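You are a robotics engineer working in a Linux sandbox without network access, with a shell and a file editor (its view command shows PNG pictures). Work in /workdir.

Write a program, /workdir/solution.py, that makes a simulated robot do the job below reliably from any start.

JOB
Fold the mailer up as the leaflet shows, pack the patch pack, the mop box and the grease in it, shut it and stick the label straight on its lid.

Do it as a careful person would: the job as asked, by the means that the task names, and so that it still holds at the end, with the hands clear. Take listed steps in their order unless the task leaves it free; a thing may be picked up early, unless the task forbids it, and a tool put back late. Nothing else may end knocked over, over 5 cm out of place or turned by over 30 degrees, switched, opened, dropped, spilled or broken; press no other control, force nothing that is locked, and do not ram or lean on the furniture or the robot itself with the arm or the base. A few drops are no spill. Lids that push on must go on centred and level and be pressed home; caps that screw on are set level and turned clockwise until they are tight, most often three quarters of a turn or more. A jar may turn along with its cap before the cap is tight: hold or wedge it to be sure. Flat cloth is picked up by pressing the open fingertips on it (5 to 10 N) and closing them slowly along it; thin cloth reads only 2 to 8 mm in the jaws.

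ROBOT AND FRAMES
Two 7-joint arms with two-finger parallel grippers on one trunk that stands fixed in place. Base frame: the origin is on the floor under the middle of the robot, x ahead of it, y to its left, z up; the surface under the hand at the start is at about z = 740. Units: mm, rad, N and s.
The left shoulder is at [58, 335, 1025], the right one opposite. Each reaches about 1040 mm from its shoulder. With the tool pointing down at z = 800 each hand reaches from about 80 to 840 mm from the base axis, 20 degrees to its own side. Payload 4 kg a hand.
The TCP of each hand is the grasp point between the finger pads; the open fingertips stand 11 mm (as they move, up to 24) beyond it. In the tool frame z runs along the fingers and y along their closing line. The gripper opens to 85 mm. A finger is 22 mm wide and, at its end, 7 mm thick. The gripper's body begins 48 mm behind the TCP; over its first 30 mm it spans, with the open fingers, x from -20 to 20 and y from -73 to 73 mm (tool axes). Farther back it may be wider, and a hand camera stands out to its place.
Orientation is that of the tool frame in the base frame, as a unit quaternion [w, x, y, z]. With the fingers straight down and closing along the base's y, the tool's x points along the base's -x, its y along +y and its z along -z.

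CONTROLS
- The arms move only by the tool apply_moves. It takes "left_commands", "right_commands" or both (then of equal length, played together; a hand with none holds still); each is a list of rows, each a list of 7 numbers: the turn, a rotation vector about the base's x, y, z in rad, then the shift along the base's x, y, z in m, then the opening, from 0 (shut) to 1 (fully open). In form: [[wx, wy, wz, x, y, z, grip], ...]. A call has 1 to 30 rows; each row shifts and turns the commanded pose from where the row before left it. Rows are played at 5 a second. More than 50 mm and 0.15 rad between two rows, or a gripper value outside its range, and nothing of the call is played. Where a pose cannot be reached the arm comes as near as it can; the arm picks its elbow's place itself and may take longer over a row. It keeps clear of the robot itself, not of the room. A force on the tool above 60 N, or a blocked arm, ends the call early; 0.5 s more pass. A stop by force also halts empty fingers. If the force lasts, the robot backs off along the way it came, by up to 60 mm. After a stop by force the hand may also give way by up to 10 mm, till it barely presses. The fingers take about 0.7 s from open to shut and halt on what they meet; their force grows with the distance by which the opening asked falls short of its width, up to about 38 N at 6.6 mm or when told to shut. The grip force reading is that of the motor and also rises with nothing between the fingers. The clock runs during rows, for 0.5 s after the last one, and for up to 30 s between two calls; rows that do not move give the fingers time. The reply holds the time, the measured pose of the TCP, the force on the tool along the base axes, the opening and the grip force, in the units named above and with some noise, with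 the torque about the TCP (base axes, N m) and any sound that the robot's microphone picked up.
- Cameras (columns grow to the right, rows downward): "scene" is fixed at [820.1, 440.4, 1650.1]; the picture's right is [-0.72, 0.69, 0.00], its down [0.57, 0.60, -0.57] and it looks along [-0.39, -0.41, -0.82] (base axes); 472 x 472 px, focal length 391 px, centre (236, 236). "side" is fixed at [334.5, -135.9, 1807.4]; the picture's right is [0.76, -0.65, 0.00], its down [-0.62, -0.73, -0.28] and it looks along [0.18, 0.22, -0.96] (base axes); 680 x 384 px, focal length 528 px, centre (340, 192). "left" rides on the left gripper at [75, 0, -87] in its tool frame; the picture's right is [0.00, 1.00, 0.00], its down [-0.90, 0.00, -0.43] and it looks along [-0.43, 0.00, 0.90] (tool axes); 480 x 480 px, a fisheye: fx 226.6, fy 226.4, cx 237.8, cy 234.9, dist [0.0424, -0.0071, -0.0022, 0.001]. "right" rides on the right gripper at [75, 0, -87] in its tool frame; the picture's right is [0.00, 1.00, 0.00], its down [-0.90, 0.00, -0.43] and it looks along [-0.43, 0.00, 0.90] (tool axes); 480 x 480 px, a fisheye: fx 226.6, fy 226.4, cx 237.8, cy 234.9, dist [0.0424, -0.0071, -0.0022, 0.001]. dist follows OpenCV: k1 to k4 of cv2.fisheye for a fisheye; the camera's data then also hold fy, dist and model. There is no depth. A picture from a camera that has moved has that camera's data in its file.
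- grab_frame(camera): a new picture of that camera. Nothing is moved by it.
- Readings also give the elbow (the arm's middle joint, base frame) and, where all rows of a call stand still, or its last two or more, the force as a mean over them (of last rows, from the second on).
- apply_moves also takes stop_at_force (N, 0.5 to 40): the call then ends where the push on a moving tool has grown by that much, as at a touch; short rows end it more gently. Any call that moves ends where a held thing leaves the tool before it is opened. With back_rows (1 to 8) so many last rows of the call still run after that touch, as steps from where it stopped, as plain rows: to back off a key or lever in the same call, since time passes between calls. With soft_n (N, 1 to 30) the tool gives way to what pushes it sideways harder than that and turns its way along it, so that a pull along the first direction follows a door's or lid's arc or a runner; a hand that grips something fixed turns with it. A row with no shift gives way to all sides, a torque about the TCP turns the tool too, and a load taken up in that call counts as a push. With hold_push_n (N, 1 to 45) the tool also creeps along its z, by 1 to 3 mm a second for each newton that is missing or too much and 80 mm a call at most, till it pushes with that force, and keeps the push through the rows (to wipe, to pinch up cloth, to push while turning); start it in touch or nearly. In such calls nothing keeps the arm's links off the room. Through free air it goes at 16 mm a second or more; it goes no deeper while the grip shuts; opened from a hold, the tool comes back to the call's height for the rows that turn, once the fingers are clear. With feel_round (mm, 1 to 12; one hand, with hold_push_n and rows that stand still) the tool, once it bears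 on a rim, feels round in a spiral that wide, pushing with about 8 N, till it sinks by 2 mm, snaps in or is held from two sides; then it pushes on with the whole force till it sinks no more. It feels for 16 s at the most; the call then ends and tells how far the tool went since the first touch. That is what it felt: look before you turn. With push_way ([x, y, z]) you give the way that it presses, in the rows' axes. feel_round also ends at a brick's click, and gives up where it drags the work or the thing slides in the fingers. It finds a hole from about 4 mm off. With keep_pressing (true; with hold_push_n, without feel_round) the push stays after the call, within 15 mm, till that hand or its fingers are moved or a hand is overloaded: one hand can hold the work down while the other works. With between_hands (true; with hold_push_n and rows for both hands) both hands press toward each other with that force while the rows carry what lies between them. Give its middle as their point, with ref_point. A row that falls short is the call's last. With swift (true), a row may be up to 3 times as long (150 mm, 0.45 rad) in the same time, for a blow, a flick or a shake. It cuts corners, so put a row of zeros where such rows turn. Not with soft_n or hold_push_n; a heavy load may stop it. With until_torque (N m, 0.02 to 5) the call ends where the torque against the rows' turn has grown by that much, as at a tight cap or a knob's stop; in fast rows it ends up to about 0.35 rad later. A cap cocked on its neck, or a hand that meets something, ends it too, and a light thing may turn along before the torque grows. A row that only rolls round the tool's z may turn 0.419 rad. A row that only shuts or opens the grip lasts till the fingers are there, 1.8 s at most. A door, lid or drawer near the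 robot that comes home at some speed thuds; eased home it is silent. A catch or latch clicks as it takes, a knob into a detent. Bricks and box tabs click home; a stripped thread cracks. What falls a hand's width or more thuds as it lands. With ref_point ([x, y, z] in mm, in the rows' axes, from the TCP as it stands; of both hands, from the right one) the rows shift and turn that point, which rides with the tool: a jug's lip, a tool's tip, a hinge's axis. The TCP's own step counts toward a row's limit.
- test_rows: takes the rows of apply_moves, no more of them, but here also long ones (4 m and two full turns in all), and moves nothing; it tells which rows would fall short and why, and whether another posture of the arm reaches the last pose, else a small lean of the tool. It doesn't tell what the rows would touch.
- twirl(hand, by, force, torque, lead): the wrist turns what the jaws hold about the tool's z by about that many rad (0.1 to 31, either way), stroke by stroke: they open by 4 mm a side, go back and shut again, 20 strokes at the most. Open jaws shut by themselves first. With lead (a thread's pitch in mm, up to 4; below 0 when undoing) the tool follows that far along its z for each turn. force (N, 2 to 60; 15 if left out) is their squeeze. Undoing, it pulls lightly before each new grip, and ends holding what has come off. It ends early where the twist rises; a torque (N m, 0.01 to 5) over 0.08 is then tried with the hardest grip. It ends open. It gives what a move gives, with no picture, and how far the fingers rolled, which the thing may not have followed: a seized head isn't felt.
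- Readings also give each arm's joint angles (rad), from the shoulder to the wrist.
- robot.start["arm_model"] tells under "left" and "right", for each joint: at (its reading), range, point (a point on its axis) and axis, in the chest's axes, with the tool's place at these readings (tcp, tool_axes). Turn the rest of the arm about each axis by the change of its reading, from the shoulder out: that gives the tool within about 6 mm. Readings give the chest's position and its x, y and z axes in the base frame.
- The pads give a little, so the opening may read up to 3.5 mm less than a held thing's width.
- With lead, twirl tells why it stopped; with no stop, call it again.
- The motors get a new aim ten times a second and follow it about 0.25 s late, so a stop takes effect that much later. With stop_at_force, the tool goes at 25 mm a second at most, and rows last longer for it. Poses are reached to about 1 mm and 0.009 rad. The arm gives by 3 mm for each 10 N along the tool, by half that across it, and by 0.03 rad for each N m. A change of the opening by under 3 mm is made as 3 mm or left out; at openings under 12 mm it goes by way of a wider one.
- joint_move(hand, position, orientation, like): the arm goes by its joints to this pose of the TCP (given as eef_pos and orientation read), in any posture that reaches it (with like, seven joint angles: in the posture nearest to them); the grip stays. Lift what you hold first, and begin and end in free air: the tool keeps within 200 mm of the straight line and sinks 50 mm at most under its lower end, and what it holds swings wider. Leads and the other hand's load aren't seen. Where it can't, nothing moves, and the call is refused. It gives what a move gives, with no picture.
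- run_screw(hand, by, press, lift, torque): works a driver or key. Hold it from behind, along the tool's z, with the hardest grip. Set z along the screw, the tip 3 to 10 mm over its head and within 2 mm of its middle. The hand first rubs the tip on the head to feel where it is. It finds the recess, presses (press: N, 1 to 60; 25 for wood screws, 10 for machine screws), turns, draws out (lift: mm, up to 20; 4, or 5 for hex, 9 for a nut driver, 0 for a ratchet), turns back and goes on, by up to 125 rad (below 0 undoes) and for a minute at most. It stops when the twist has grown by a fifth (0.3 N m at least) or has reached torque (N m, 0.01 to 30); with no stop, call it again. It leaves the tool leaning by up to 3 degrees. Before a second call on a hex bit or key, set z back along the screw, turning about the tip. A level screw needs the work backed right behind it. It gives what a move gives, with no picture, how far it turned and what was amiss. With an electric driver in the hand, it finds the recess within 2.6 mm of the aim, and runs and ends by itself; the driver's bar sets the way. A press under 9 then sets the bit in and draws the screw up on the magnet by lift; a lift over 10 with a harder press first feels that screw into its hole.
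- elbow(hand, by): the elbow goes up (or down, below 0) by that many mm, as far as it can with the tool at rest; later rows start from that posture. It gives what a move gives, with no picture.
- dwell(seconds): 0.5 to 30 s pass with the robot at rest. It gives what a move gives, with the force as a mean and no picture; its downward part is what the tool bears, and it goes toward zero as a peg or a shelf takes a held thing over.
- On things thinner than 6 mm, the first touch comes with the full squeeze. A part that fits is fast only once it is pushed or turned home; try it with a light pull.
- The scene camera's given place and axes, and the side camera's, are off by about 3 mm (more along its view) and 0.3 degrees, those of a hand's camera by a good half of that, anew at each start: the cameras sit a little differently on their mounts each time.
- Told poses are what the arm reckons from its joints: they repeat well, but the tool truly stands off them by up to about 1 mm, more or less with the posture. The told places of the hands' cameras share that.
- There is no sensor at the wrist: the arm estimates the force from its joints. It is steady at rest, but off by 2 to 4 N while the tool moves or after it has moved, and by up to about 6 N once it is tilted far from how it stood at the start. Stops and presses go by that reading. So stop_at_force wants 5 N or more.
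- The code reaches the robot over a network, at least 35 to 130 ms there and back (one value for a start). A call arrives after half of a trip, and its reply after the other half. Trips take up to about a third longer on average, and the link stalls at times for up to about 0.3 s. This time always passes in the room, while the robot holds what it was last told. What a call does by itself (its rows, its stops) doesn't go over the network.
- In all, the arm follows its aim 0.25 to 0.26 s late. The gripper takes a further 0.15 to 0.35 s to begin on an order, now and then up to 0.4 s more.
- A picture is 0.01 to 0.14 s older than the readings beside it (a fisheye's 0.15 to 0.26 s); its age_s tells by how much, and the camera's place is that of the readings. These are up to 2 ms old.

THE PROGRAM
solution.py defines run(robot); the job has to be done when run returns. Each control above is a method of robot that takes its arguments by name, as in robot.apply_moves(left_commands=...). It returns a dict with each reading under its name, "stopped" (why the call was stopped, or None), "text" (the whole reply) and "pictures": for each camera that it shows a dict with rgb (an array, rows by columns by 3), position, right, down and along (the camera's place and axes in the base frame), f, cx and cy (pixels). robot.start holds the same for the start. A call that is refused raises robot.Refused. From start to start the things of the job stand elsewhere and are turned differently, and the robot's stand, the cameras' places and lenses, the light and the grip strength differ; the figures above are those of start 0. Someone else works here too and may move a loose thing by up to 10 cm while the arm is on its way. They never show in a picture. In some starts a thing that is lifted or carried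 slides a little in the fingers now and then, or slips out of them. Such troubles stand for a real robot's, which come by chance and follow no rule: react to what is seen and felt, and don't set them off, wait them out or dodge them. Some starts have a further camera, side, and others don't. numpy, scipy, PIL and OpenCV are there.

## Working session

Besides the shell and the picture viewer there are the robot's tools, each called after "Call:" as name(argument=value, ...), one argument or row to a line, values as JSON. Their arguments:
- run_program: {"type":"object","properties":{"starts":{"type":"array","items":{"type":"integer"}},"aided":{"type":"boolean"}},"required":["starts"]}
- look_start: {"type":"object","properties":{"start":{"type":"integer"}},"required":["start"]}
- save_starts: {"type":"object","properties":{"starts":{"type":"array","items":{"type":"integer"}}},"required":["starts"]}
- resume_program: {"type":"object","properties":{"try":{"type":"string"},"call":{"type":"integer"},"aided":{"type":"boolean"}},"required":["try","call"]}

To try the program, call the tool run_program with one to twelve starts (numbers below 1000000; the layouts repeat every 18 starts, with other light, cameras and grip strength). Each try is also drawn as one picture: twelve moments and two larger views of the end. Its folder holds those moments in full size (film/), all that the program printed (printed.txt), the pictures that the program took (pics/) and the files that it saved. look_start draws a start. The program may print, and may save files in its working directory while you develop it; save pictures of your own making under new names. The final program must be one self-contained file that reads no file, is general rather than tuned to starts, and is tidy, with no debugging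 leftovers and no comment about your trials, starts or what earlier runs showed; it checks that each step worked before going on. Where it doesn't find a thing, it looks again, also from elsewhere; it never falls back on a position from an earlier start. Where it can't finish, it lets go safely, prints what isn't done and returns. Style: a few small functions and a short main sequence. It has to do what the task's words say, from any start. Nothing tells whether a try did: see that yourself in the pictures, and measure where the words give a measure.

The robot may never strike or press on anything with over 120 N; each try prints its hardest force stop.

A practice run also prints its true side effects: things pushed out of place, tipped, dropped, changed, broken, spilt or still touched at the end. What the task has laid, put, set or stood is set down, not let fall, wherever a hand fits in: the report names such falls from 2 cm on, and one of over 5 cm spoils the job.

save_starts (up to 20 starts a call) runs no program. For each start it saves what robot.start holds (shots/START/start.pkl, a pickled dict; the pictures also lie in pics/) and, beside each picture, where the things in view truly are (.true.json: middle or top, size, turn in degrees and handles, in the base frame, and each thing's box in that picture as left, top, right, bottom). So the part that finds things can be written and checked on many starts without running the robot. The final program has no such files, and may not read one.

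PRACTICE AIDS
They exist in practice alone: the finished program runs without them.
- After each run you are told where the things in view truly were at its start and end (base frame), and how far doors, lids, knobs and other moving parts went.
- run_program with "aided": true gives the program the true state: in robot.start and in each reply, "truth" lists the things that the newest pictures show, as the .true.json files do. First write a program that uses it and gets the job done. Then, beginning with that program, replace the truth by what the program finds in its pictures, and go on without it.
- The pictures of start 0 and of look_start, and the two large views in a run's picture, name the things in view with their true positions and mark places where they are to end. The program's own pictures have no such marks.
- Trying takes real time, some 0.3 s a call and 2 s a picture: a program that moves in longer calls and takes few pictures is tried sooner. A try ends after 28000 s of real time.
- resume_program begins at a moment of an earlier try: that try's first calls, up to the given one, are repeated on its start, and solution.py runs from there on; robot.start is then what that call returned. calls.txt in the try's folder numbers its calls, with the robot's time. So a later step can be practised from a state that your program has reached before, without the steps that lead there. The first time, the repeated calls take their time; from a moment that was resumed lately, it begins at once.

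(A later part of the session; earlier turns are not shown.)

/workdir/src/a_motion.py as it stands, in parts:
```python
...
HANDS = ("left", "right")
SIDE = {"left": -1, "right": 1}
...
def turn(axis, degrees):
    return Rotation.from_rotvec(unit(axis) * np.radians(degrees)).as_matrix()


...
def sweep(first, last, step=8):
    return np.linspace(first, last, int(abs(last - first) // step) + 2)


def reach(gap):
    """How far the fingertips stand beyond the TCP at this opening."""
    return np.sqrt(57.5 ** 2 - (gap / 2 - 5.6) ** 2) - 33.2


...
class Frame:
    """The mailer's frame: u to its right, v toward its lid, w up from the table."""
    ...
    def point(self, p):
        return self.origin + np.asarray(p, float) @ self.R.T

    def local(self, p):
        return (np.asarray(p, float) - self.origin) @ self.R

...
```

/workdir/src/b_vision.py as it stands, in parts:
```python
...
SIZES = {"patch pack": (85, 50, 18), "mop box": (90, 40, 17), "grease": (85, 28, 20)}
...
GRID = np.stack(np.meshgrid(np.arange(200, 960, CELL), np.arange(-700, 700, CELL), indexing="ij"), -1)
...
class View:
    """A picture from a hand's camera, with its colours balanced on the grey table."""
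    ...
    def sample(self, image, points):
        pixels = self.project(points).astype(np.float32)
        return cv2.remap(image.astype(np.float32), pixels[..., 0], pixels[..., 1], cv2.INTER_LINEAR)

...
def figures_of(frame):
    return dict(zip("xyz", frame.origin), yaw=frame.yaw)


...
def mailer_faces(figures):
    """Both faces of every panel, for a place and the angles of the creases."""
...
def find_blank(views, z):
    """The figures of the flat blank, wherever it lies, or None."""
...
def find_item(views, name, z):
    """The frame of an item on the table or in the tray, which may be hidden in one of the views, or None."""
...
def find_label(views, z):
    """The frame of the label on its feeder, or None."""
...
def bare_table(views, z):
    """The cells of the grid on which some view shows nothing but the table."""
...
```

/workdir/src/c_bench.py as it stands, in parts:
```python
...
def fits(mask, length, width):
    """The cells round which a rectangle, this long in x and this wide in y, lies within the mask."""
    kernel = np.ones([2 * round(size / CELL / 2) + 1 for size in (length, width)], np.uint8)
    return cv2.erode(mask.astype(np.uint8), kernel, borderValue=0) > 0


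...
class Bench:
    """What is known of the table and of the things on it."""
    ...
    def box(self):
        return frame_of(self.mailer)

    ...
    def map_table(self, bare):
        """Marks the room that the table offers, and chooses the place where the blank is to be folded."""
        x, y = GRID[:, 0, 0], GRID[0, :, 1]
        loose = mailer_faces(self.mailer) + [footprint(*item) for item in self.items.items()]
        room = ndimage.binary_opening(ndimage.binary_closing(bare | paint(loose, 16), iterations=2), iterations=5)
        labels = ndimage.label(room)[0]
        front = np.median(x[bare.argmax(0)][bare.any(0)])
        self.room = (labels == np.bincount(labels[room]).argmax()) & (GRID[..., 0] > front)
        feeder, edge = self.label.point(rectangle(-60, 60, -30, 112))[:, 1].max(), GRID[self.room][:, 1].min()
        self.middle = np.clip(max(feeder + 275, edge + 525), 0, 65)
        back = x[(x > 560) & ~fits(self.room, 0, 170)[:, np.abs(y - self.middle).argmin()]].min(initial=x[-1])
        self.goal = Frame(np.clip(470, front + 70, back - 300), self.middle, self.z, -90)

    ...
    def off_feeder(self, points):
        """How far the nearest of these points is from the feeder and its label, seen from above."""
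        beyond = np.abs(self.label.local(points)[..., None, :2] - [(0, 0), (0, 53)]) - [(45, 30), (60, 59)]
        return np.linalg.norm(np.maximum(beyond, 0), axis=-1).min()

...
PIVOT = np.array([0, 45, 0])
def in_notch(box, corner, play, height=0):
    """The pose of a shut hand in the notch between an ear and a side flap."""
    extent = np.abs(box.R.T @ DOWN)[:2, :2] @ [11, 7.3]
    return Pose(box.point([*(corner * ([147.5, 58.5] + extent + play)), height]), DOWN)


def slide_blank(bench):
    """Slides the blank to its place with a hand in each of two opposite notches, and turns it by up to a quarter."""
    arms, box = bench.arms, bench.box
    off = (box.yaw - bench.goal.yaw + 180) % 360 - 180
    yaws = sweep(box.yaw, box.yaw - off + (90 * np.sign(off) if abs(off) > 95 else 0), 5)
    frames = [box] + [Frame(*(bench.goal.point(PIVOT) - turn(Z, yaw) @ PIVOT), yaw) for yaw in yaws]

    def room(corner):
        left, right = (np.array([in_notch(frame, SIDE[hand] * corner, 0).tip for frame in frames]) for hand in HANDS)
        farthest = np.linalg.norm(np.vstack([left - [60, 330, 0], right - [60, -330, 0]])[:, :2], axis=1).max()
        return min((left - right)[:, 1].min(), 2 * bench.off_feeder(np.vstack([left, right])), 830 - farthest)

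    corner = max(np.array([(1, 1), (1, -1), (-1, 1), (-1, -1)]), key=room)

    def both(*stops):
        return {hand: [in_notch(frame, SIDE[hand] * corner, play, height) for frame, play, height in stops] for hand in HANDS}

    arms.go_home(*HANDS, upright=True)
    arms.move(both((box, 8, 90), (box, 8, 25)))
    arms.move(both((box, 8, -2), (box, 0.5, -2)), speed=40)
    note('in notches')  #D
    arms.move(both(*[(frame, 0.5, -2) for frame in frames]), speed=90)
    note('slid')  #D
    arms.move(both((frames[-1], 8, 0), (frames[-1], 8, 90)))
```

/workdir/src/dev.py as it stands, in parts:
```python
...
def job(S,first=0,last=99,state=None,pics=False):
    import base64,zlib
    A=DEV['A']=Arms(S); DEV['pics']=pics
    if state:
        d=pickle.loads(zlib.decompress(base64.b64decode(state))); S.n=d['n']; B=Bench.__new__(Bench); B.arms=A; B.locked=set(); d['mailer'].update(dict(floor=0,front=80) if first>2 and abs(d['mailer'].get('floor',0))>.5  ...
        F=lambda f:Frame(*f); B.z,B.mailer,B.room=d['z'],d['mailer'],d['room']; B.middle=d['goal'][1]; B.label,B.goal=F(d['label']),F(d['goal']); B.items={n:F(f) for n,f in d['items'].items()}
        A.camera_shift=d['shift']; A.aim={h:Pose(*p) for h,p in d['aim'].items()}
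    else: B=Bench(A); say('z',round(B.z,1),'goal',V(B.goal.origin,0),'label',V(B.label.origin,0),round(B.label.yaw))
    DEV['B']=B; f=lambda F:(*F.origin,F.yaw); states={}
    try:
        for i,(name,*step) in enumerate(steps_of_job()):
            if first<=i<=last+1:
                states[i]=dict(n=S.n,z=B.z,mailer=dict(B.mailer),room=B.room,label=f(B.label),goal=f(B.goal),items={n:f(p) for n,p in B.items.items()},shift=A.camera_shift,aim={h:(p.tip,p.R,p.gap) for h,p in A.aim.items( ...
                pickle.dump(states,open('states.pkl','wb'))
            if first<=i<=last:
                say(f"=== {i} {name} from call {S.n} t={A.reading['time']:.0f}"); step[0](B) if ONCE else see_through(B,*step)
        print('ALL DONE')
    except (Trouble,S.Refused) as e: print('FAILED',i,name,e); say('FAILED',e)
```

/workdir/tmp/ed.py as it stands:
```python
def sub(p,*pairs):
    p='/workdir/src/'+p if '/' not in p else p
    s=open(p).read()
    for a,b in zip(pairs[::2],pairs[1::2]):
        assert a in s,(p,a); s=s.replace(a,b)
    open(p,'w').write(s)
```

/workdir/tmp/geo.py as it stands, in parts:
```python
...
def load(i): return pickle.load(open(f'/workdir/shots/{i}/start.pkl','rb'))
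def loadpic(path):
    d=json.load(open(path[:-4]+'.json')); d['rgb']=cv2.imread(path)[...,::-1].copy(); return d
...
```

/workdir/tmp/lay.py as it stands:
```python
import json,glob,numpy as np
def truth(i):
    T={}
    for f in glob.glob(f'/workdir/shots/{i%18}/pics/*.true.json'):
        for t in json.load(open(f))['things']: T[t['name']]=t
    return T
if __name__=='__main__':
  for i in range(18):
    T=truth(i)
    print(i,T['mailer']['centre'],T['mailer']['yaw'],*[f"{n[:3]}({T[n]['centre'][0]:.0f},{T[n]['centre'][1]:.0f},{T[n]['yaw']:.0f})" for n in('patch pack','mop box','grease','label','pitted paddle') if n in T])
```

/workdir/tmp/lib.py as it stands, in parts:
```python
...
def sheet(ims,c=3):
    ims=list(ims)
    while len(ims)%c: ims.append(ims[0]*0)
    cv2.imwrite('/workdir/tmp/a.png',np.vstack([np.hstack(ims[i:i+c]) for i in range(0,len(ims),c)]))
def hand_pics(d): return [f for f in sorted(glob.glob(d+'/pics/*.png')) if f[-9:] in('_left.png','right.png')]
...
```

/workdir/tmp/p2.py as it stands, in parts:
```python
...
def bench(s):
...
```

```bash
cd /workdir && cut -c1-230 runs/062_start57/notes.txt | tail -42; python3 - <<'E'
import pickle,numpy as np
L=pickle.load(open('runs/062_start57/log.pkl','rb'))
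for n,name,r in L:
    if 92<=n<=106 and 'left_eef_pos' in r: print(n,name,[(h[0],np.round(r[h+'_eef_pos']).tolist(),np.round(r[h+'_force']).tolist(),np.round(r[h+'_elbow']).tolist()) for h in('left','right')])
E
```

```text
z 741.3 goal (470,53,741) label (620,-292,817) -96
=== 0 lay the blank ready from call 13 t=34
[19] over 110: q0.94 mop box (492,198) -22 true(2.3,0.9,6.7) 0 t0 |l (226,135,114) d(0,0,0) f(-1,0,1) g64.8
[22] over 26: q0.91 mop box (491,198) -22 true(3.0,1.1,6.7) -0 t0 |l (226,137,31) d(0,1,1) f(-1,1,2) g64.8
   [29] stopped in row 9 (left hand): the held thing left the tool; the commanded pose is now the measured one
Interrupted: stopped in row 9 (left hand): the held thing left the tool; the commanded pose is now the measured one
   [30] stopped in row 8 (left hand): touch
[38] arranged?: (700,22) 108.0  || M(-1.3,-0.0,0.7) 0 t0 | 
[43] over 110: q0.95 mop box (564,258) 0 true(3.1,0.8,6.7) -0 t0 |l (264,44,114) d(0,-0,0) f(-0,-0,2) g64.0
[46] over 26: q0.92 mop box (564,258) 0 true(2.8,0.9,6.7) -0 t0 |l (263,47,30) d(0,0,0) f(0,1,1) g64.0
[62] arranged?: (699,22) 108.0  || M(-1.0,-0.5,0.7) 0 t0 | 
[68] over 110: q0.98 grease (507,-207) 7 true(0.6,0.3,8.7) -1 t0 |r (-160,242,114) d(0,0,0) f(-1,0,1) g52.4
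[71] over 26: q0.98 grease (507,-208) 6 true(0.8,0.8,8.7) -0 t0 |r (-160,244,31) d(0,0,1) f(-2,-2,0) g52.4
[87] arranged?: (700,22) 107.9  || M(-1.2,-0.1,0.7) 0 t0 | 
[89] in notches:  |l (159,-73,0) d(1,-1,2) f(2,-2,3) g0.0 |r (-159,73,-2) d(-1,1,0) f(-2,2,5) g0.0
[90] slid:  |l (242,284,-2) d(1,0,-0) f(-0,-1,-0) g0.0 |r (18,22,-2) d(1,1,0) f(-3,0,4) g0.0
[96] arranged?: (512,99) -180.5  || M(-3.0,0.7,0.7) -0 t0 | 
[98] in notches:  |l (-160,-67,-0) d(-1,-1,2) f(-3,-2,4) g0.0 |r (159,67,-3) d(0,1,-1) f(-1,2,2) g0.0
   [99] stopped in row 15 (right hand): the force on the tool passed its limit at 60 N (the readings are from after the stop); the commanded pose is now the measured one
Interrupted: stopped in row 15 (right hand): the force on the tool passed its limit at 60 N (the readings are from after the stop); the commanded pose is now the measured one
[110] arranged?: (450,100) -138.8  || M(-1.7,2.1,0.7) -0 t0 | 
[112] in notches:  |l (-161,-71,-0) d(-0,0,2) f(-2,-1,3) g0.0 |r (161,71,-2) d(-0,-1,0) f(1,2,0) g0.0
[113] slid:  |l (-34,-117,-1) d(-1,-2,1) f(-4,-4,4) g0.0 |r (67,214,-2) d(1,3,0) f(2,5,4) g0.0
[119] arranged?: (462,49) -89.3  || M(0.6,2.1,0.7) -1 t0 | 
[121] in notches:  |l (-156,72,-0) d(-1,2,2) f(-3,3,5) g0.0 |r (156,-71,-1) d(1,-0,1) f(3,0,5) g0.0
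[122] slid:  |l (-158,79,-0) d(1,-1,2) f(1,-5,5) g0.0 |r (150,-63,-2) d(0,1,0) f(2,2,0) g0.0
[128] arranged?: (466,52) -89.0  || M(0.5,2.5,0.7) 0 t0 | 
92 joint_move [('l', [500.0, 230.0, 1064.0], [-0.0, -1.0, -1.0], [206.0, 332.0, 1420.0]), ('r', [681.0, 24.0, 855.0], [2.0, -1.0, 1.0], [415.0, -144.0, 1153.0])]
93 joint_move [('l', [500.0, 230.0, 1064.0], [-0.0, -1.0, -1.0], [206.0, 332.0, 1419.0]), ('r', [500.0, -230.0, 1064.0], [2.0, -1.0, 0.0], [206.0, -331.0, 1420.0])]
94 dwell [('l', [500.0, 230.0, 1064.0], [-0.0, -1.0, -1.0], [206.0, 332.0, 1419.0]), ('r', [500.0, -230.0, 1064.0], [2.0, -1.0, 0.0], [207.0, -331.0, 1419.0])]
97 apply_moves [('l', [679.0, 171.0, 790.0], [0.0, -1.0, -0.0], [418.0, 275.0, 1240.0]), ('r', [345.0, 26.0, 790.0], [1.0, -2.0, 1.0], [270.0, -154.0, 1344.0])]
98 apply_moves [('l', [672.0, 165.0, 765.0], [3.0, 2.0, 4.0], [422.0, 272.0, 1232.0]), ('r', [352.0, 33.0, 762.0], [1.0, -2.0, 2.0], [283.0, -138.0, 1326.0])]
99 apply_moves [('l', [526.0, 258.0, 765.0], [-2.0, -1.0, 3.0], [351.0, 325.0, 1329.0]), ('r', [377.0, -61.0, 762.0], [-1.0, -1.0, 2.0], [339.0, -236.0, 1326.0])]
100 apply_moves [('l', [526.0, 258.0, 765.0], [-2.0, -0.0, 1.0], [351.0, 325.0, 1329.0]), ('r', [377.0, -61.0, 762.0], [-0.0, 0.0, 2.0], [335.0, -232.0, 1328.0])]
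101 dwell [('l', [526.0, 258.0, 765.0], [-1.0, -0.0, 1.0], [351.0, 325.0, 1329.0]), ('r', [377.0, -61.0, 762.0], [-1.0, -0.0, 2.0], [335.0, -232.0, 1328.0])]
102 apply_moves [('l', [526.0, 258.0, 924.0], [1.0, -0.0, -1.0], [263.0, 337.0, 1393.0]), ('r', [377.0, -61.0, 762.0], [-1.0, 0.0, 2.0], [335.0, -232.0, 1328.0])]
103 apply_moves [('l', [526.0, 258.0, 924.0], [1.0, -0.0, -1.0], [264.0, 337.0, 1393.0]), ('r', [376.0, -62.0, 762.0], [-1.0, -3.0, 2.0], [335.0, -232.0, 1328.0])]
104 dwell [('l', [526.0, 258.0, 924.0], [1.0, -1.0, -1.0], [264.0, 337.0, 1393.0]), ('r', [376.0, -62.0, 762.0], [-1.0, -3.0, 2.0], [335.0, -232.0, 1328.0])]
105 apply_moves [('l', [526.0, 258.0, 924.0], [0.0, -1.0, -1.0], [264.0, 337.0, 1393.0]), ('r', [385.0, -63.0, 925.0], [1.0, -1.0, -0.0], [250.0, -279.0, 1397.0])]
106 joint_move [('l', [500.0, 229.0, 1064.0], [1.0, -0.0, -1.0], [204.0, 330.0, 1420.0]), ('r', [385.0, -63.0, 924.0], [1.0, -0.0, -0.0], [251.0, -279.0, 1396.0])]
```

View /workdir/runs/062_start57/film.png

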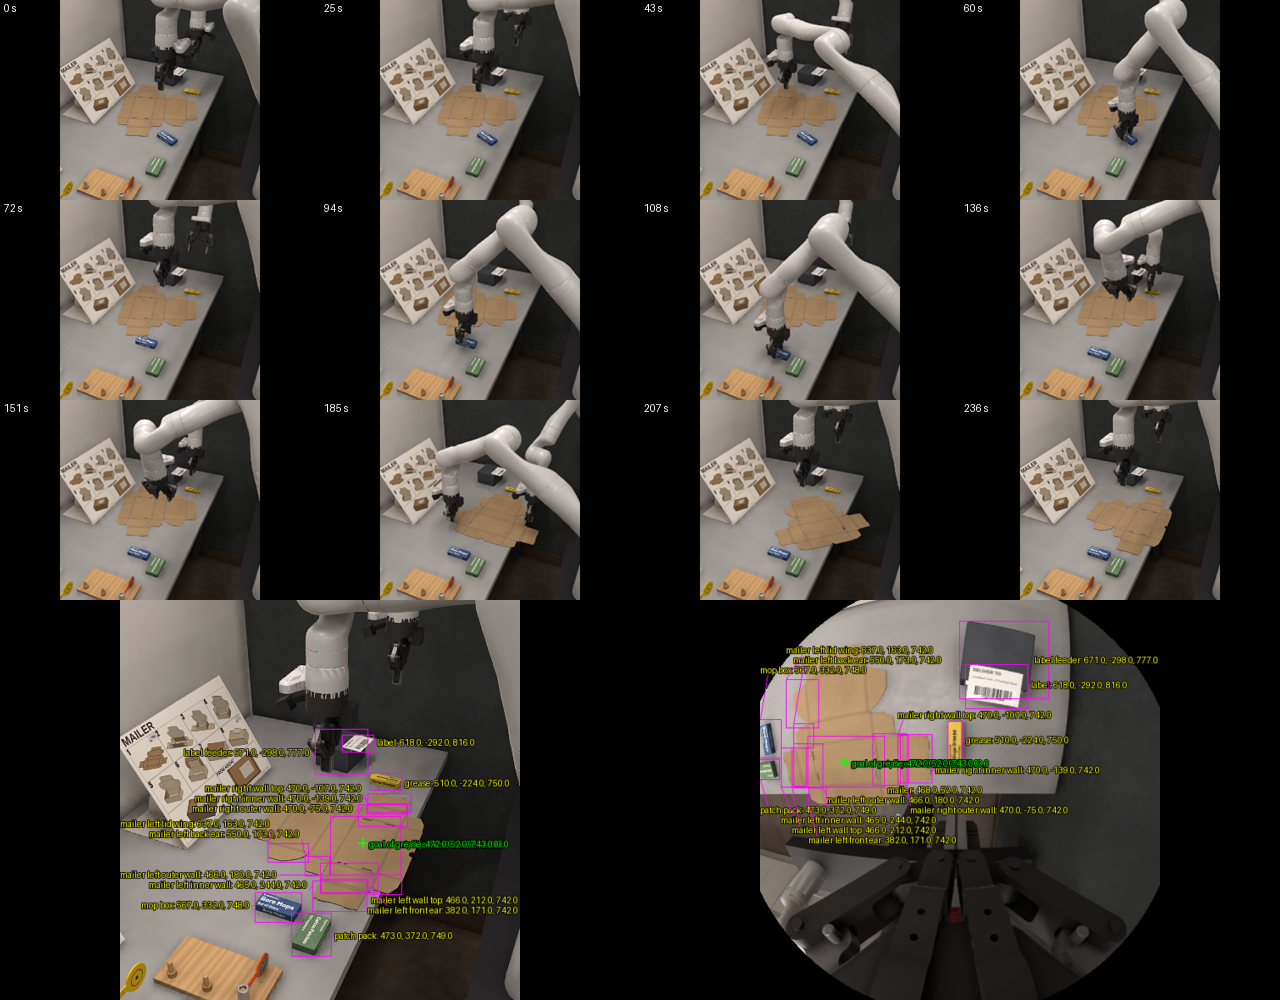

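```bash
cd /workdir/tmp && ls; cat > v22.py <<'E'
from lib import *
import os
out={}
for s in range(36,54):
    d=[x for x in sorted(glob.glob(f'/workdir/runs/0[4-6]*_start{s}')) if len(hand_pics(x))>8][0]
    V=[View(loadpic(f),np.zeros(3)) for f in hand_pics(d)[:6]]
    B=Bench.__new__(Bench); B.z=z=740.; B.mailer=find_blank(V,z); B.label=find_label(V[-2:],z); B.items={n:find_item(V[-2:],n,z) for n in SIZES}
    bare=bare_table(V,z); B.map_table(bare); x,y=GRID[:,0,0],GRID[0,:,1]
    front=np.median(x[bare.argmax(0)][bare.any(0)]); back = x[(x > 560) & ~fits(B.room, 0, 170)[:, np.abs(y - B.middle).argmin()]].min(initial=x[-1])
    edge=[x[B.room[:,np.abs(y-yy).argmin()]].min(initial=999) for yy in(-300,-150,0,150,300)]
    print(s%18,'front',front,edge,'back',back,'goal',B.goal.origin[:2],'blank',B.box.origin[:2],round(B.box.yaw))
    out[s%18]=dict(z=z,mailer=B.mailer,label=(*B.label.origin,B.label.yaw),items={n:(*p.origin,p.yaw) for n,p in B.items.items()},bare=bare)
pickle.dump(out,open('benches.pkl','wb'))
E
python3 v22.py
```

```text
a.png
arm.py
b.png
c1.py
c2.py
c3.py
c4.py
c5.py
c6.py
c7.py
c8.py
chk.py
col.py
d1.py
d_keep.py
e1.py
ed.py
exp.sh
fake.py
g.py
geo.py
hand.py
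hist.pkl
job.py
job2.py
k1.py
k2.py
k3.py
k4.py
l1.py
l2.py
lay.py
lib.py
lib0.py
loc.py
log.pkl
m.py
m.sh
m_left0.png
m_left1.png
m_right0.png
m_right1.png
m_scene0.png
m_scene1.png
m_side0.png
m_side1.png
mm.py
mont.py
n.sh
notes.txt
o.py
o0.png
o1.png
p1.py
p2.py
p3.py
post.py
r.sh
s.py
s1.py
sh.py
shift18.pkl
shift19.pkl
shift20.pkl
shift21.pkl
shift22.pkl
shift23.pkl
shift24.pkl
shift25.pkl
shift26.pkl
shift27.pkl
shift28.pkl
shift29.pkl
shift30.pkl
shift31.pkl
shift32.pkl
shift33.pkl
shift34.pkl
shift35.pkl
src_old
t.py
tr.py
v.py
v1.py
v10.py
v11.py
v12.py
v2.py
v20.py
v21.py
v3.py
v4.py
v5.py
v6.py
v7.py
v8.py
v9.py
wb.pkl
wb.py
wb2.py
x1.py
0 front 344.0 [np.float64(348.0), np.float64(348.0), np.float64(348.0), np.float64(348.0), np.float64(348.0)] back 804.0 goal [470.  59.] blank [539.2  49.8] -53
1 front 344.0 [np.float64(348.0), np.float64(348.0), np.float64(348.0), np.float64(348.0), np.float64(348.0)] back 736.0 goal [436.   5.] blank [435.1 -46.2] -106
2 front 340.0 [np.float64(344.0), np.float64(344.0), np.float64(344.0), np.float64(344.0), np.float64(344.0)] back 784.0 goal [470.  53.] blank [513.1  10.2] -86
3 front 388.0 [np.float64(392.0), np.float64(392.0), np.float64(392.0), np.float64(392.0), np.float64(392.0)] back 852.0 goal [470.   46.1] blank [699.6  21.4] 108
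4 front 292.0 [np.float64(296.0), np.float64(296.0), np.float64(296.0), np.float64(296.0), np.float64(296.0)] back 732.0 goal [432.   51.5] blank [432.4  39.8] -114
5 front 392.0 [np.float64(396.0), np.float64(396.0), np.float64(396.0), np.float64(396.0), np.float64(396.0)] back 840.0 goal [470.   0.] blank [471.2   8.4] -90
6 front 296.0 [np.float64(300.0), np.float64(300.0), np.float64(300.0), np.float64(300.0), np.float64(300.0)] back 752.0 goal [452.  49.] blank [508.5  17.9] 72
7 front 392.0 [np.float64(396.0), np.float64(396.0), np.float64(396.0), np.float64(396.0), np.float64(396.0)] back 840.0 goal [470.  53.] blank [492.4  89.4] -95
8 front 340.0 [np.float64(344.0), np.float64(344.0), np.float64(344.0), np.float64(344.0), np.float64(344.0)] back 792.0 goal [470.   10.7] blank [436.6 -82.3] -78
9 front 292.0 [np.float64(296.0), np.float64(296.0), np.float64(296.0), np.float64(296.0), np.float64(296.0)] back 712.0 goal [412.   0.] blank [414.   -9.4] -94
10 front 292.0 [np.float64(296.0), np.float64(296.0), np.float64(296.0), np.float64(296.0), np.float64(296.0)] back 732.0 goal [432.   51.9] blank [462.6 -55.6] -107
11 front 440.0 [np.float64(444.0), np.float64(444.0), np.float64(444.0), np.float64(444.0), np.float64(444.0)] back 896.0 goal [510.  65.] blank [521.1  53.7] -86
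12 front 292.0 [np.float64(296.0), np.float64(296.0), np.float64(296.0), np.float64(296.0), np.float64(296.0)] back 752.0 goal [452.   25.1] blank [452.2 -43. ] 102
13 front 292.0 [np.float64(296.0), np.float64(296.0), np.float64(296.0), np.float64(296.0), np.float64(296.0)] back 744.0 goal [444.   0.] blank [ 508.2 -126.5] -18
14 front 392.0 [np.float64(396.0), np.float64(396.0), np.float64(396.0), np.float64(396.0), np.float64(396.0)] back 836.0 goal [470.   0.] blank [ 484.5 -105.8] -93
15 front 388.0 [np.float64(392.0), np.float64(392.0), np.float64(392.0), np.float64(392.0), np.float64(392.0)] back 828.0 goal [470.   54.9] blank [548.5 103.5] -104
16 front 340.0 [np.float64(344.0), np.float64(344.0), np.float64(344.0), np.float64(344.0), np.float64(344.0)] back 780.0 goal [470.   0.] blank [447.4 -16.3] -90
17 front 340.0 [np.float64(344.0), np.float64(344.0), np.float64(344.0), np.float64(344.0), np.float64(344.0)] back 784.0 goal [470.  65.] blank [462.8  83. ] -123
```

```bash
cd /workdir && python3 - <<'E'
import sys; sys.path.insert(0,'tmp')
from ed import sub
sub('c_bench.py','''        front = np.median(x[bare.argmax(0)][bare.any(0)])
        self.room = (labels == np.bincount(labels[room]).argmax()) & (GRID[..., 0] > front)
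''','''        self.front = np.median(x[bare.argmax(0)][bare.any(0)])
        self.room = (labels == np.bincount(labels[room]).argmax()) & (GRID[..., 0] > self.front)
''','np.clip(470, front + 70, back - 300)','np.clip(470, self.front + 76, back - 300)',
'''def slide_blank(bench):
    """Slides the blank to its place with a hand in each of two opposite notches, and turns it by up to a quarter."""
    arms, box = bench.arms, bench.box
    off = (box.yaw - bench.goal.yaw + 180) % 360 - 180
    yaws = sweep(box.yaw, box.yaw - off + (90 * np.sign(off) if abs(off) > 95 else 0), 5)
    frames = [box] + [Frame(*(bench.goal.point(PIVOT) - turn(Z, yaw) @ PIVOT), yaw) for yaw in yaws]

    def room(corner):
        left, right = (np.array([in_notch(frame, SIDE[hand] * corner, 0).tip for frame in frames]) for hand in HANDS)
        farthest = np.linalg.norm(np.vstack([left - [60, 330, 0], right - [60, -330, 0]])[:, :2], axis=1).max()
        return min((left - right)[:, 1].min(), 2 * bench.off_feeder(np.vstack([left, right])), 830 - farthest)

    corner = max(np.array([(1, 1), (1, -1), (-1, 1), (-1, -1)]), key=room)
''','''def blank_way(bench, corner):
    """The blank's frames as it goes to its place and turns by up to a quarter, with these notches kept over the table."""
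    box, goal = bench.box, bench.goal
    off = (box.yaw - goal.yaw + 180) % 360 - 180
    yaws = sweep(box.yaw, box.yaw - off + (90 * np.sign(off) if abs(off) > 95 else 0), 5)
    frames = [Frame(*(goal.point(PIVOT) - turn(Z, yaw) @ PIVOT), yaw) for yaw in yaws]
    for frame in frames:
        frame.origin[0] += max(0, bench.front + 6 - min(in_notch(frame, s * corner, 0).tip[0] for s in (1, -1)))
    return [box] + frames


def notch_room(bench, corner):
    """How well hands in these notches keep from each other, the feeder, the table's edge and the end of their reach."""
    left, right = (np.array([in_notch(frame, s * corner, 0).tip for frame in blank_way(bench, corner)]) for s in (-1, 1))
    farthest = np.linalg.norm(np.vstack([left - [60, 330, 0], right - [60, -330, 0]])[:, :2], axis=1).max()
    both = np.vstack([left, right])
    return min((left - right)[:, 1].min(), 2 * bench.off_feeder(both), 10 * (both[:, 0].min() - bench.front + 10), 830 - farthest)


def slide_blank(bench):
    """Slides the blank along its way with a hand in each of two opposite notches."""
    arms, box = bench.arms, bench.box
    corner = max(np.array([(1, 1), (1, -1), (-1, 1), (-1, -1)]), key=partial(notch_room, bench))
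    frames = blank_way(bench, corner)
''')
sub('dev.py',"B.middle=d['goal'][1];","B.middle=d['goal'][1]; B.front=d.get('front',300);","room=B.room,","room=B.room,front=B.front,")
E
cd tmp && cat > v23.py <<'E'
from lib import *
for s,d in sorted(pickle.load(open('benches.pkl','rb')).items()):
    B=Bench.__new__(Bench); B.z=740.; B.mailer=dict(d['mailer']); B.label=Frame(*d['label']); B.items={n:Frame(*f) for n,f in d['items'].items()}; B.map_table(d['bare']); txt=''
    x,y=GRID[:,0,0],GRID[0,:,1]; back = x[(x > 560) & ~fits(B.room, 0, 170)[:, np.abs(y - B.middle).argmin()]].min(initial=x[-1])
    for k in range(3):
        C=np.array([(1, 1), (1, -1), (-1, 1), (-1, -1)]); c=max(C,key=partial(notch_room,B)); F=blank_way(B,c)
        hx=min(in_notch(f,q*c,0).tip[0] for f in F for q in(1,-1)); far=max(np.vstack(mailer_faces(figures_of(f)))[:,0].max() for f in F[1:])
        txt+=f' | {c} room {notch_room(B,c):.0f} edge {hx-B.front:.0f} back {back-far:.0f}'; B.mailer=figures_of(F[-1])
        if abs((F[-1].yaw+90+180)%360-180)<1: break
    print(s,round(d['mailer']['yaw']),txt,'end',B.goal.local(B.box.origin)[:2])
E
python3 v23.py
```

```text
0 -53  | [ 1 -1] room 271 edge 56 back 48 end [0. 0.]
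1 -106  | [1 1] room 277 edge 22 back 14 end [0. 0.]
2 -86  | [ 1 -1] room 292 edge 60 back 34 end [0. 0.]
3 108  | [-1  1] room 88 edge 6 back 79 | [1 1] room 132 edge 6 back 79 end [-0.  0.]
4 -114  | [ 1 -1] room 216 edge 12 back 14 end [0. 0.]
5 -90  | [1 1] room 185 edge 8 back 93 end [0. 0.]
6 72  | [-1 -1] room 132 edge 42 back 15 | [ 1 -1] room 132 edge 42 back 14 end [0. 0.]
7 -95  | [1 1] room 185 edge 8 back 89 end [0. 0.]
8 -78  | [ 1 -1] room 200 edge 60 back 36 end [0. 0.]
9 -94  | [1 1] room 310 edge 50 back 20 end [0. 0.]
10 -107  | [ 1 -1] room 253 edge 27 back 14 end [0. 0.]
11 -86  | [ 1 -1] room 165 edge 6 back 100 end [0. 0.]
12 102  | [-1  1] room 132 edge 46 back 15 | [1 1] room 132 edge 46 back 14 end [-0.  0.]
13 -18  | [ 1 -1] room 187 edge 52 back 14 end [0. 0.]
14 -93  | [ 1 -1] room 160 edge 6 back 79 end [0. 0.]
15 -104  | [1 1] room 225 edge 12 back 72 end [0. 0.]
16 -90  | [1 1] room 310 edge 39 back 33 end [0. 0.]
17 -123  | [1 1] room 294 edge 60 back 28 end [0. 0.]
```

```bash
cd /workdir && grep -h "set down" runs/05*/notes.txt runs/04[5-9]*/notes.txt | sed 's/ |.*//' | awk '{print $4,$(NF-2),$(NF-1),$NF}' | tr '\n' ';' | cut -c1-3000; echo; grep -H "left the tool" runs/*/notes.txt runs/*/printed.txt | grep -v Interr | cut -c1-110 | head -30; grep -h "in hand" runs/05*/notes.txt | sed 's/np.float64//g' | cut -c1-150 | head -20; awk 'length>125 {print FILENAME": "FNR": "length}' src/[a-z]_*.py
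```

```text
patch true(0.6,-0.5,8.3) -0 t0;mop true(1.9,-1.3,7.3) -0 t0;grease true(0.7,0.2,9.3) -0 t0;patch true(-1.3,1.9,9.0) 0 t0;mop true(1.2,-0.0,8.0) -1 t0;grease true(-0.9,-0.7,10.0) 0 t0;patch true(-1.0,0.7,9.4) 0 t0;mop true(1.0,-0.1,8.4) 0 t0;grease true(2.0,0.6,10.4) 0 t0;patch true(2.0,2.1,9.9) 0 t0;mop true(4.0,0.9,8.9) 0 t0;grease true(-0.0,0.9,10.9) 0 t0;patch true(-1.0,1.1,9.3) 0 t0;mop true(1.0,0.7,8.3) 0 t0;grease true(-1.0,1.1,10.3) 0 t0;patch true(-2.0,-0.2,9.4) 0 t0;mop true(2.0,0.2,8.4) 0 t0;grease true(1.0,0.4,10.4) 0 t0;patch true(1.0,-0.1,9.3) 0 t0;mop true(1.0,-0.1,8.3) 0 t0;grease true(1.0,0.8,10.3) 0 t0;patch true(3.0,1.0,9.1) 0 t0;mop true(3.0,0.8,8.1) 0 t0;grease true(3.0,-0.0,10.1) 0 t0;patch true(-1.0,1.4,9.3) 0 t0;mop true(1.0,0.9,8.3) 0 t0;grease true(-1.0,0.1,10.3) 0 t0;patch true(1.0,-0.4,9.7) 0 t0;patch true(-1.0,-1.0,9.2) 0 t0;mop true(0.0,0.7,8.2) 0 t0;grease true(1.0,0.7,10.2) 0 t0;patch true(4.0,0.1,9.5) 0 t0;mop true(2.0,0.4,8.5) 0 t0;grease true(2.0,-0.6,10.5) 0 t0;patch true(2.0,-0.0,9.3) 0 t0;mop true(2.0,0.4,8.3) 0 t0;grease true(0.0,-0.4,10.3) 0 t0;patch true(0.6,-0.5,8.3) 1 t0;mop true(0.9,-2.5,7.3) -0 t0;mop true(2.0,-1.5,7.3) -0 t0;grease true(0.5,-0.4,9.3) -0 t0;

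runs/038_start21/notes.txt:   [145] stopped in row 2 (left hand): the held thing left the tool; the commanded 
runs/038_start21/notes.txt:   [167] stopped in row 3 (right hand): the held thing left the tool; the commanded
runs/038_start21/notes.txt:   [176] stopped in row 2 (right hand): the held thing left the tool; the commanded
runs/038_start25/notes.txt:   [82] stopped in row 2 (left hand): the held thing left the tool; the commanded p
runs/038_start25/notes.txt:   [104] stopped in row 3 (right hand): the held thing left the tool; the commanded
runs/038_start25/notes.txt:   [113] stopped in row 2 (right hand): the held thing left the tool; the commanded
runs/038_start29/notes.txt:   [33] stopped in row 2 (left hand): the held thing left the tool; the commanded p
runs/038_start29/notes.txt:   [55] stopped in row 3 (right hand): the held thing left the tool; the commanded 
runs/038_start29/notes.txt:   [64] stopped in row 2 (right hand): the held thing left the tool; the commanded 
runs/038_start29/notes.txt:   [150] stopped in row 1 (left hand): the held thing left the tool; the commanded 
runs/038_start29/notes.txt:   [174] stopped in row 5 (left hand): the held thing left the tool; the commanded 
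runs/038_start29/notes.txt:   [177] stopped in row 1 (left hand): the held thing left the tool; the commanded 
runs/038_start29/notes.txt:   [201] stopped in row 5 (left hand): the held thing left the tool; the commanded 
runs/038_start29/notes.txt:   [202] stopped in row 6 (left hand): the held thing left the tool; the commanded 
runs/038_start29/notes.txt:   [205] stopped in row 1 (left hand): the held thing left the tool; the commanded 
runs/039_start29/notes.txt:   [156] stopped in row 9 (left hand): the held thing left the tool; the commanded 
runs/039_start29/notes.txt:   [186] stopped in row 1 (left hand): the held thing left the tool; the commanded 
runs/039_start29/notes.txt:   [211] stopped in row 3 (left hand): the held thing left the tool; the commanded 
runs/039_start29/notes.txt:   [213] stopped in row 3 (left hand): the held thing left the tool; the commanded 
runs/039_start29/notes.txt:   [214] stopped in row 3 (left hand): the held thing left the tool; the commanded 
runs/039_start29/notes.txt:   [215] stopped in row 1 (left hand): the held thing left the tool; the commanded 
runs/049_start29/notes.txt:   [393] stopped in row 2 (left hand): the held thing left the tool; the commanded 
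runs/050_start29/notes.txt:   [386] stopped in row 2 (left hand): the held thing left the tool; the commanded 
runs/051_start36/notes.txt:   [84] stopped in row 2 (left hand): the held thing left the tool; the commanded p
runs/051_start36/notes.txt:   [106] stopped in row 3 (right hand): the held thing left the tool; the commanded
runs/051_start36/notes.txt:   [115] stopped in row 2 (right hand): the held thing left the tool; the commanded
runs/051_start37/notes.txt:   [91] stopped in row 2 (left hand): the held thing left the tool; the commanded p
runs/051_start37/notes.txt:   [113] stopped in row 3 (right hand): the held thing left the tool; the commanded
runs/051_start37/notes.txt:   [122] stopped in row 2 (right hand): the held thing left the tool; the commanded
runs/051_start38/notes.txt:   [66] stopped in row 2 (left hand): the held thing left the tool; the commanded p
[418] in hand {'u': (-26.375), 'v': (-19.875), 'turn': (3.09375), 'sag': (5.5)}: q1.00 label (550,35) -92 true(12.3,-1.0,46.5) 2 t42 |l (21,-21,123) d
[394] in hand {'u': (-27.9375), 'v': (-19.0625), 'turn': (12.75), 'sag': (9.0)}: q0.99 label (545,30) -90 true(10.5,-2.6,46.2) 1 t42 |l (20,-21,123) d
[389] in hand {'u': (-25.5), 'v': (-21.5), 'turn': (14.25), 'sag': (7.0)}: q0.99 label (545,26) -90 true(10.2,2.0,44.6) 0 t43 |l (21,-21,122) d(0,0,-0
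[429] in hand {'u': (-26.375), 'v': (-20.75), 'turn': (15.0), 'sag': (8.0)}: q0.99 label (545,22) -90 true(11.1,-0.0,45.1) -1 t43 |l (21,-21,122) d(0,
[417] in hand {'u': (-26.75), 'v': (-21.9375), 'turn': (7.375), 'sag': (6.9375)}: q0.99 label (545,-15) -90 true(10.3,1.0,44.5) 0 t43 |l (20,-21,122) 
[416] in hand {'u': (-26.375), 'v': (-20.875), 'turn': (-0.75), 'sag': (6.375)}: q0.99 label (545,-26) -90 true(12.9,-1.0,46.6) 1 t42 |l (21,-22,123) 
[391] in hand {'u': (-23.75), 'v': (-20.5), 'turn': (4.03125), 'sag': (6.5)}: q0.99 label (545,38) -90 true(10.7,1.0,44.5) 0 t43 |l (21,-21,123) d(1,0
[427] in hand {'u': (-22.0625), 'v': (-22.4375), 'turn': (14.625), 'sag': (2.75)}: q0.99 label (545,-4) -90 true(10.4,-1.0,48.3) 1 t42 |l (20,-21,123)
[408] in hand {'u': (-25.875), 'v': (-21.4375), 'turn': (15.0), 'sag': (6.5)}: q1.00 label (545,-26) -90 true(11.9,-0.0,47.5) 0 t42 |l (21,-21,123) d(
[451] in hand {'u': (-23.5), 'v': (-20.875), 'turn': (14.8125), 'sag': (6.0)}: q0.99 label (545,26) -90 true(10.2,-0.0,47.4) 1 t42 |l (21,-21,123) d(0
[391] in hand {'u': (-27.0), 'v': (-20.75), 'turn': (4.5), 'sag': (6.125)}: q1.00 label (545,-26) -90 true(10.7,-1.0,45.7) 2 t43 |l (20,-21,122) d(-0,
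[394] in hand {'u': (-25.1875), 'v': (-19.875), 'turn': (15.0), 'sag': (7.0)}: q0.99 label (545,38) -90 true(10.8,-1.0,46.5) 0 t43 |l (20,-20,123) d(-
src/a_motion.py: 135: 126
src/a_motion.py: 152: 126
src/a_motion.py: 206: 133
src/b_vision.py: 48: 131
src/b_vision.py: 56: 131
src/b_vision.py: 104: 128
src/b_vision.py: 179: 143
src/b_vision.py: 189: 128
src/b_vision.py: 195: 126
src/b_vision.py: 197: 135
src/c_bench.py: 99: 127
src/c_bench.py: 130: 138
src/c_bench.py: 147: 135
src/c_bench.py: 231: 148
src/c_bench.py: 278: 130
src/c_bench.py: 288: 126
src/d_fold.py: 157: 127
src/d_fold.py: 160: 129
src/d_fold.py: 209: 134
src/d_fold.py: 215: 130
src/d_fold.py: 224: 129
src/d_fold.py: 238: 130
src/e_pack.py: 17: 136
src/g_label.py: 64: 145
src/g_label.py: 67: 133
src/g_label.py: 131: 128
src/h_main.py: 25: 141
src/h_main.py: 45: 131
```

```bash
cd /workdir && python3 - <<'E'
import cv2,glob,numpy as np
a=cv2.imread('runs/061_start57/film/11_1007s.png'); print(a.shape)
b=cv2.imread('runs/061_start57/pics/000_scene.png'); print(b.shape)
c=cv2.resize(b[90:290,0:200],None,fx=4,fy=4,interpolation=cv2.INTER_CUBIC)
fs=sorted(glob.glob('runs/061_start57/pics/*_right.png'))
d=cv2.resize(cv2.imread(fs[-1]),(800,800),interpolation=cv2.INTER_CUBIC)
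cv2.imwrite('tmp/a.png',np.hstack([c,d]))
E
```

```text
(400, 640, 3)
(472, 472, 3)
```

View /workdir/tmp/a.png

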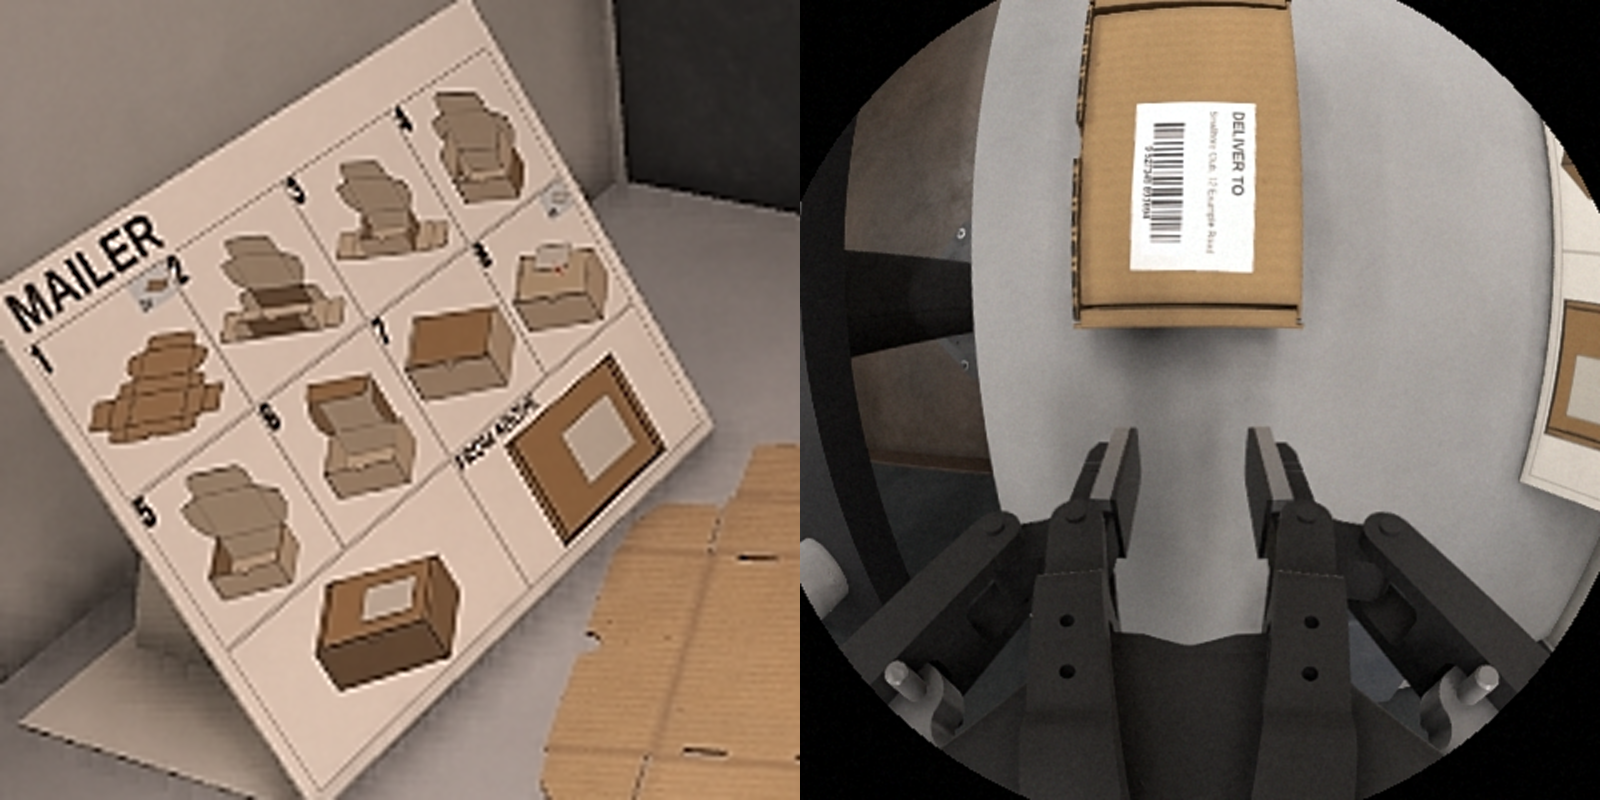

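```bash
cd /workdir && python3 - <<'E'
import cv2,glob,numpy as np,sys,pickle
sys.path.insert(0,'tmp')
from lib import *
from geo import loadpic
import json
ims=[]; Bn=pickle.load(open('tmp/benches.pkl','rb'))
for s in range(36,54):
    d=[x for x in sorted(glob.glob(f'/workdir/runs/0[4-6]*_start{s}')) if len(hand_pics(x))>8][0]
    best=None
    for f in hand_pics(d)[4:6]:
        v=View(loadpic(f),np.zeros(3))
        front=np.median(GRID[:,0,0][Bn[s%18]['bare'].argmax(0)][Bn[s%18]['bare'].any(0)])
        a,b=np.meshgrid(np.linspace(330,-330,300),np.linspace(330,-30,165))
        P=np.stack([front+450+b*0.6,a,740+b*0.8],-1)
        im=v.sample(v.picture['rgb'],P)[...,::-1].astype(np.uint8); best=im if best is None else np.hstack([best,im])
    cv2.putText(best,str(s%18),(3,14),0,.5,(0,0,255),2); ims.append(best)
sheet(ims,3)
E
```

```text
(no output)
```

View /workdir/tmp/a.png

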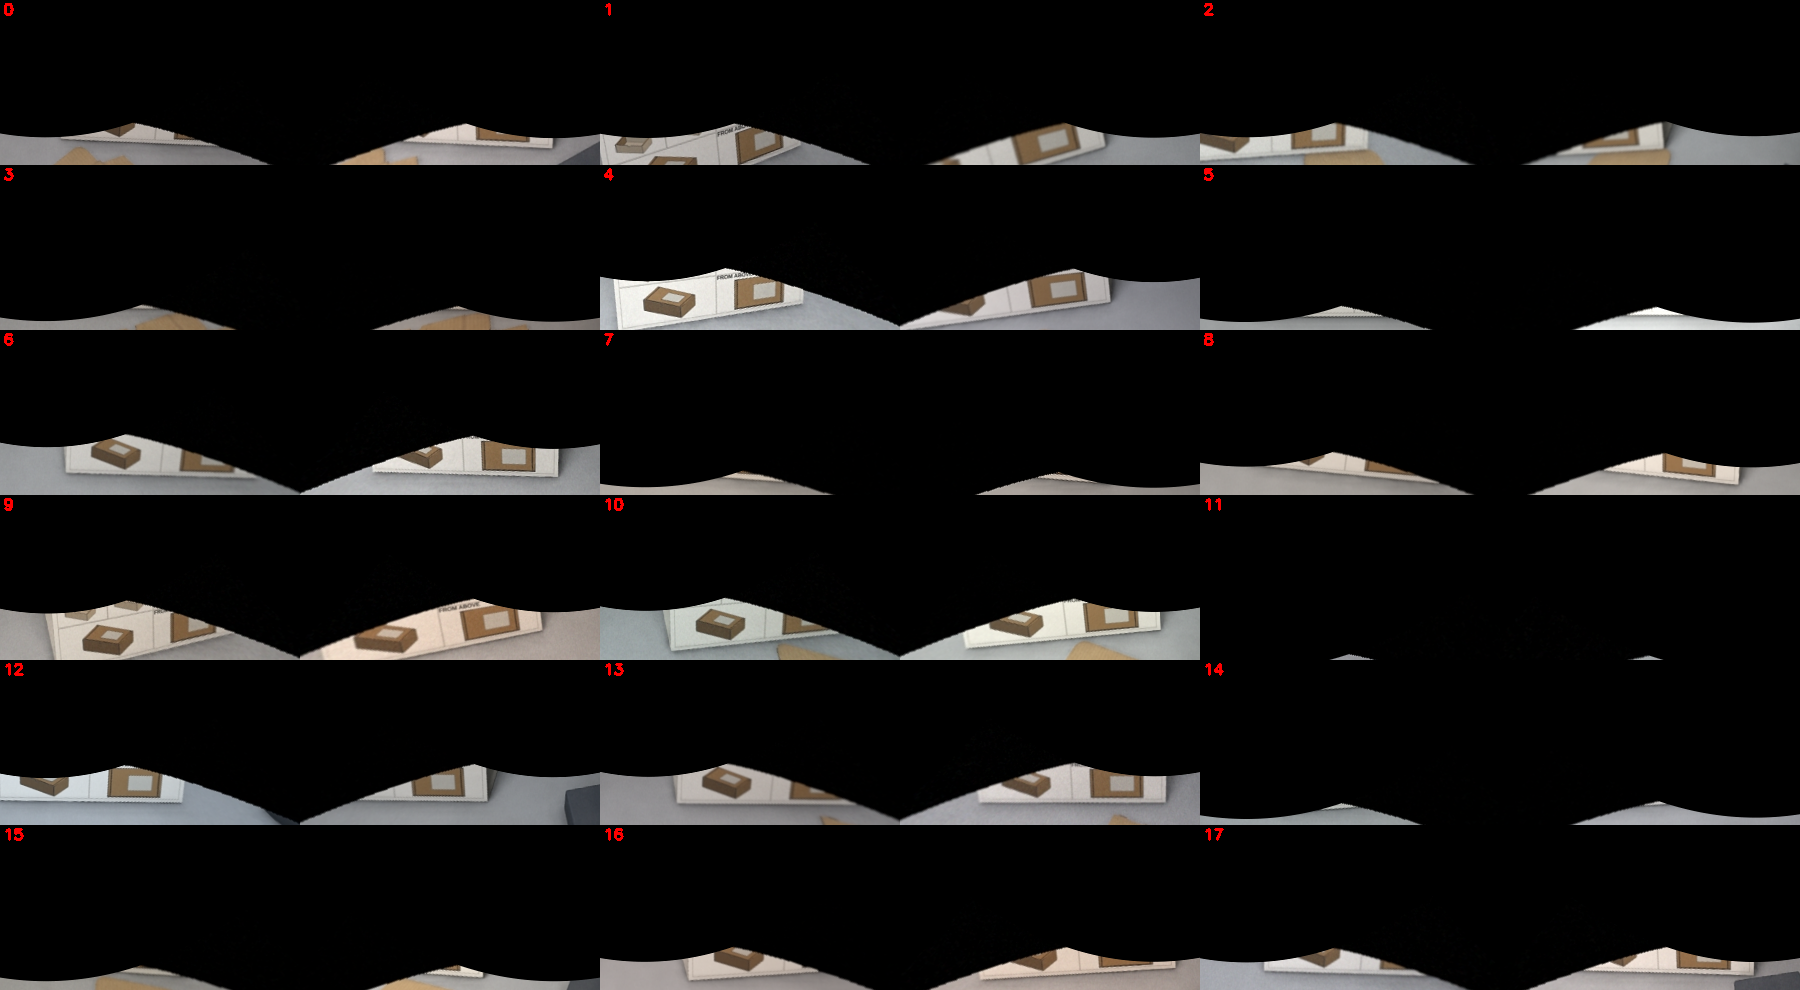

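```bash
cd /workdir && python3 - <<'E'
import cv2,glob,numpy as np,sys,pickle
sys.path.insert(0,'tmp')
from lib import *
from geo import loadpic
ims=[]; Bn=pickle.load(open('tmp/benches.pkl','rb'))
for s in range(36,54):
    d=[x for x in sorted(glob.glob(f'/workdir/runs/0[4-6]*_start{s}')) if len(hand_pics(x))>8][0]
    v=View(loadpic(hand_pics(d)[3]),np.zeros(3))
    front=np.median(GRID[:,0,0][Bn[s%18]['bare'].argmax(0)][Bn[s%18]['bare'].any(0)])
    a,b=np.meshgrid(np.linspace(230,-250,400),np.linspace(210,-30,200))
    P=np.stack([front+450+b*0.6,a,740+b*0.8],-1)
    im=np.ascontiguousarray(v.sample(v.picture['rgb'],P)[...,::-1].astype(np.uint8))
    cv2.putText(im,str(s%18),(3,14),0,.5,(0,0,255),2); ims.append(im)
sheet(ims,4)
E
```

```text
(no output)
```

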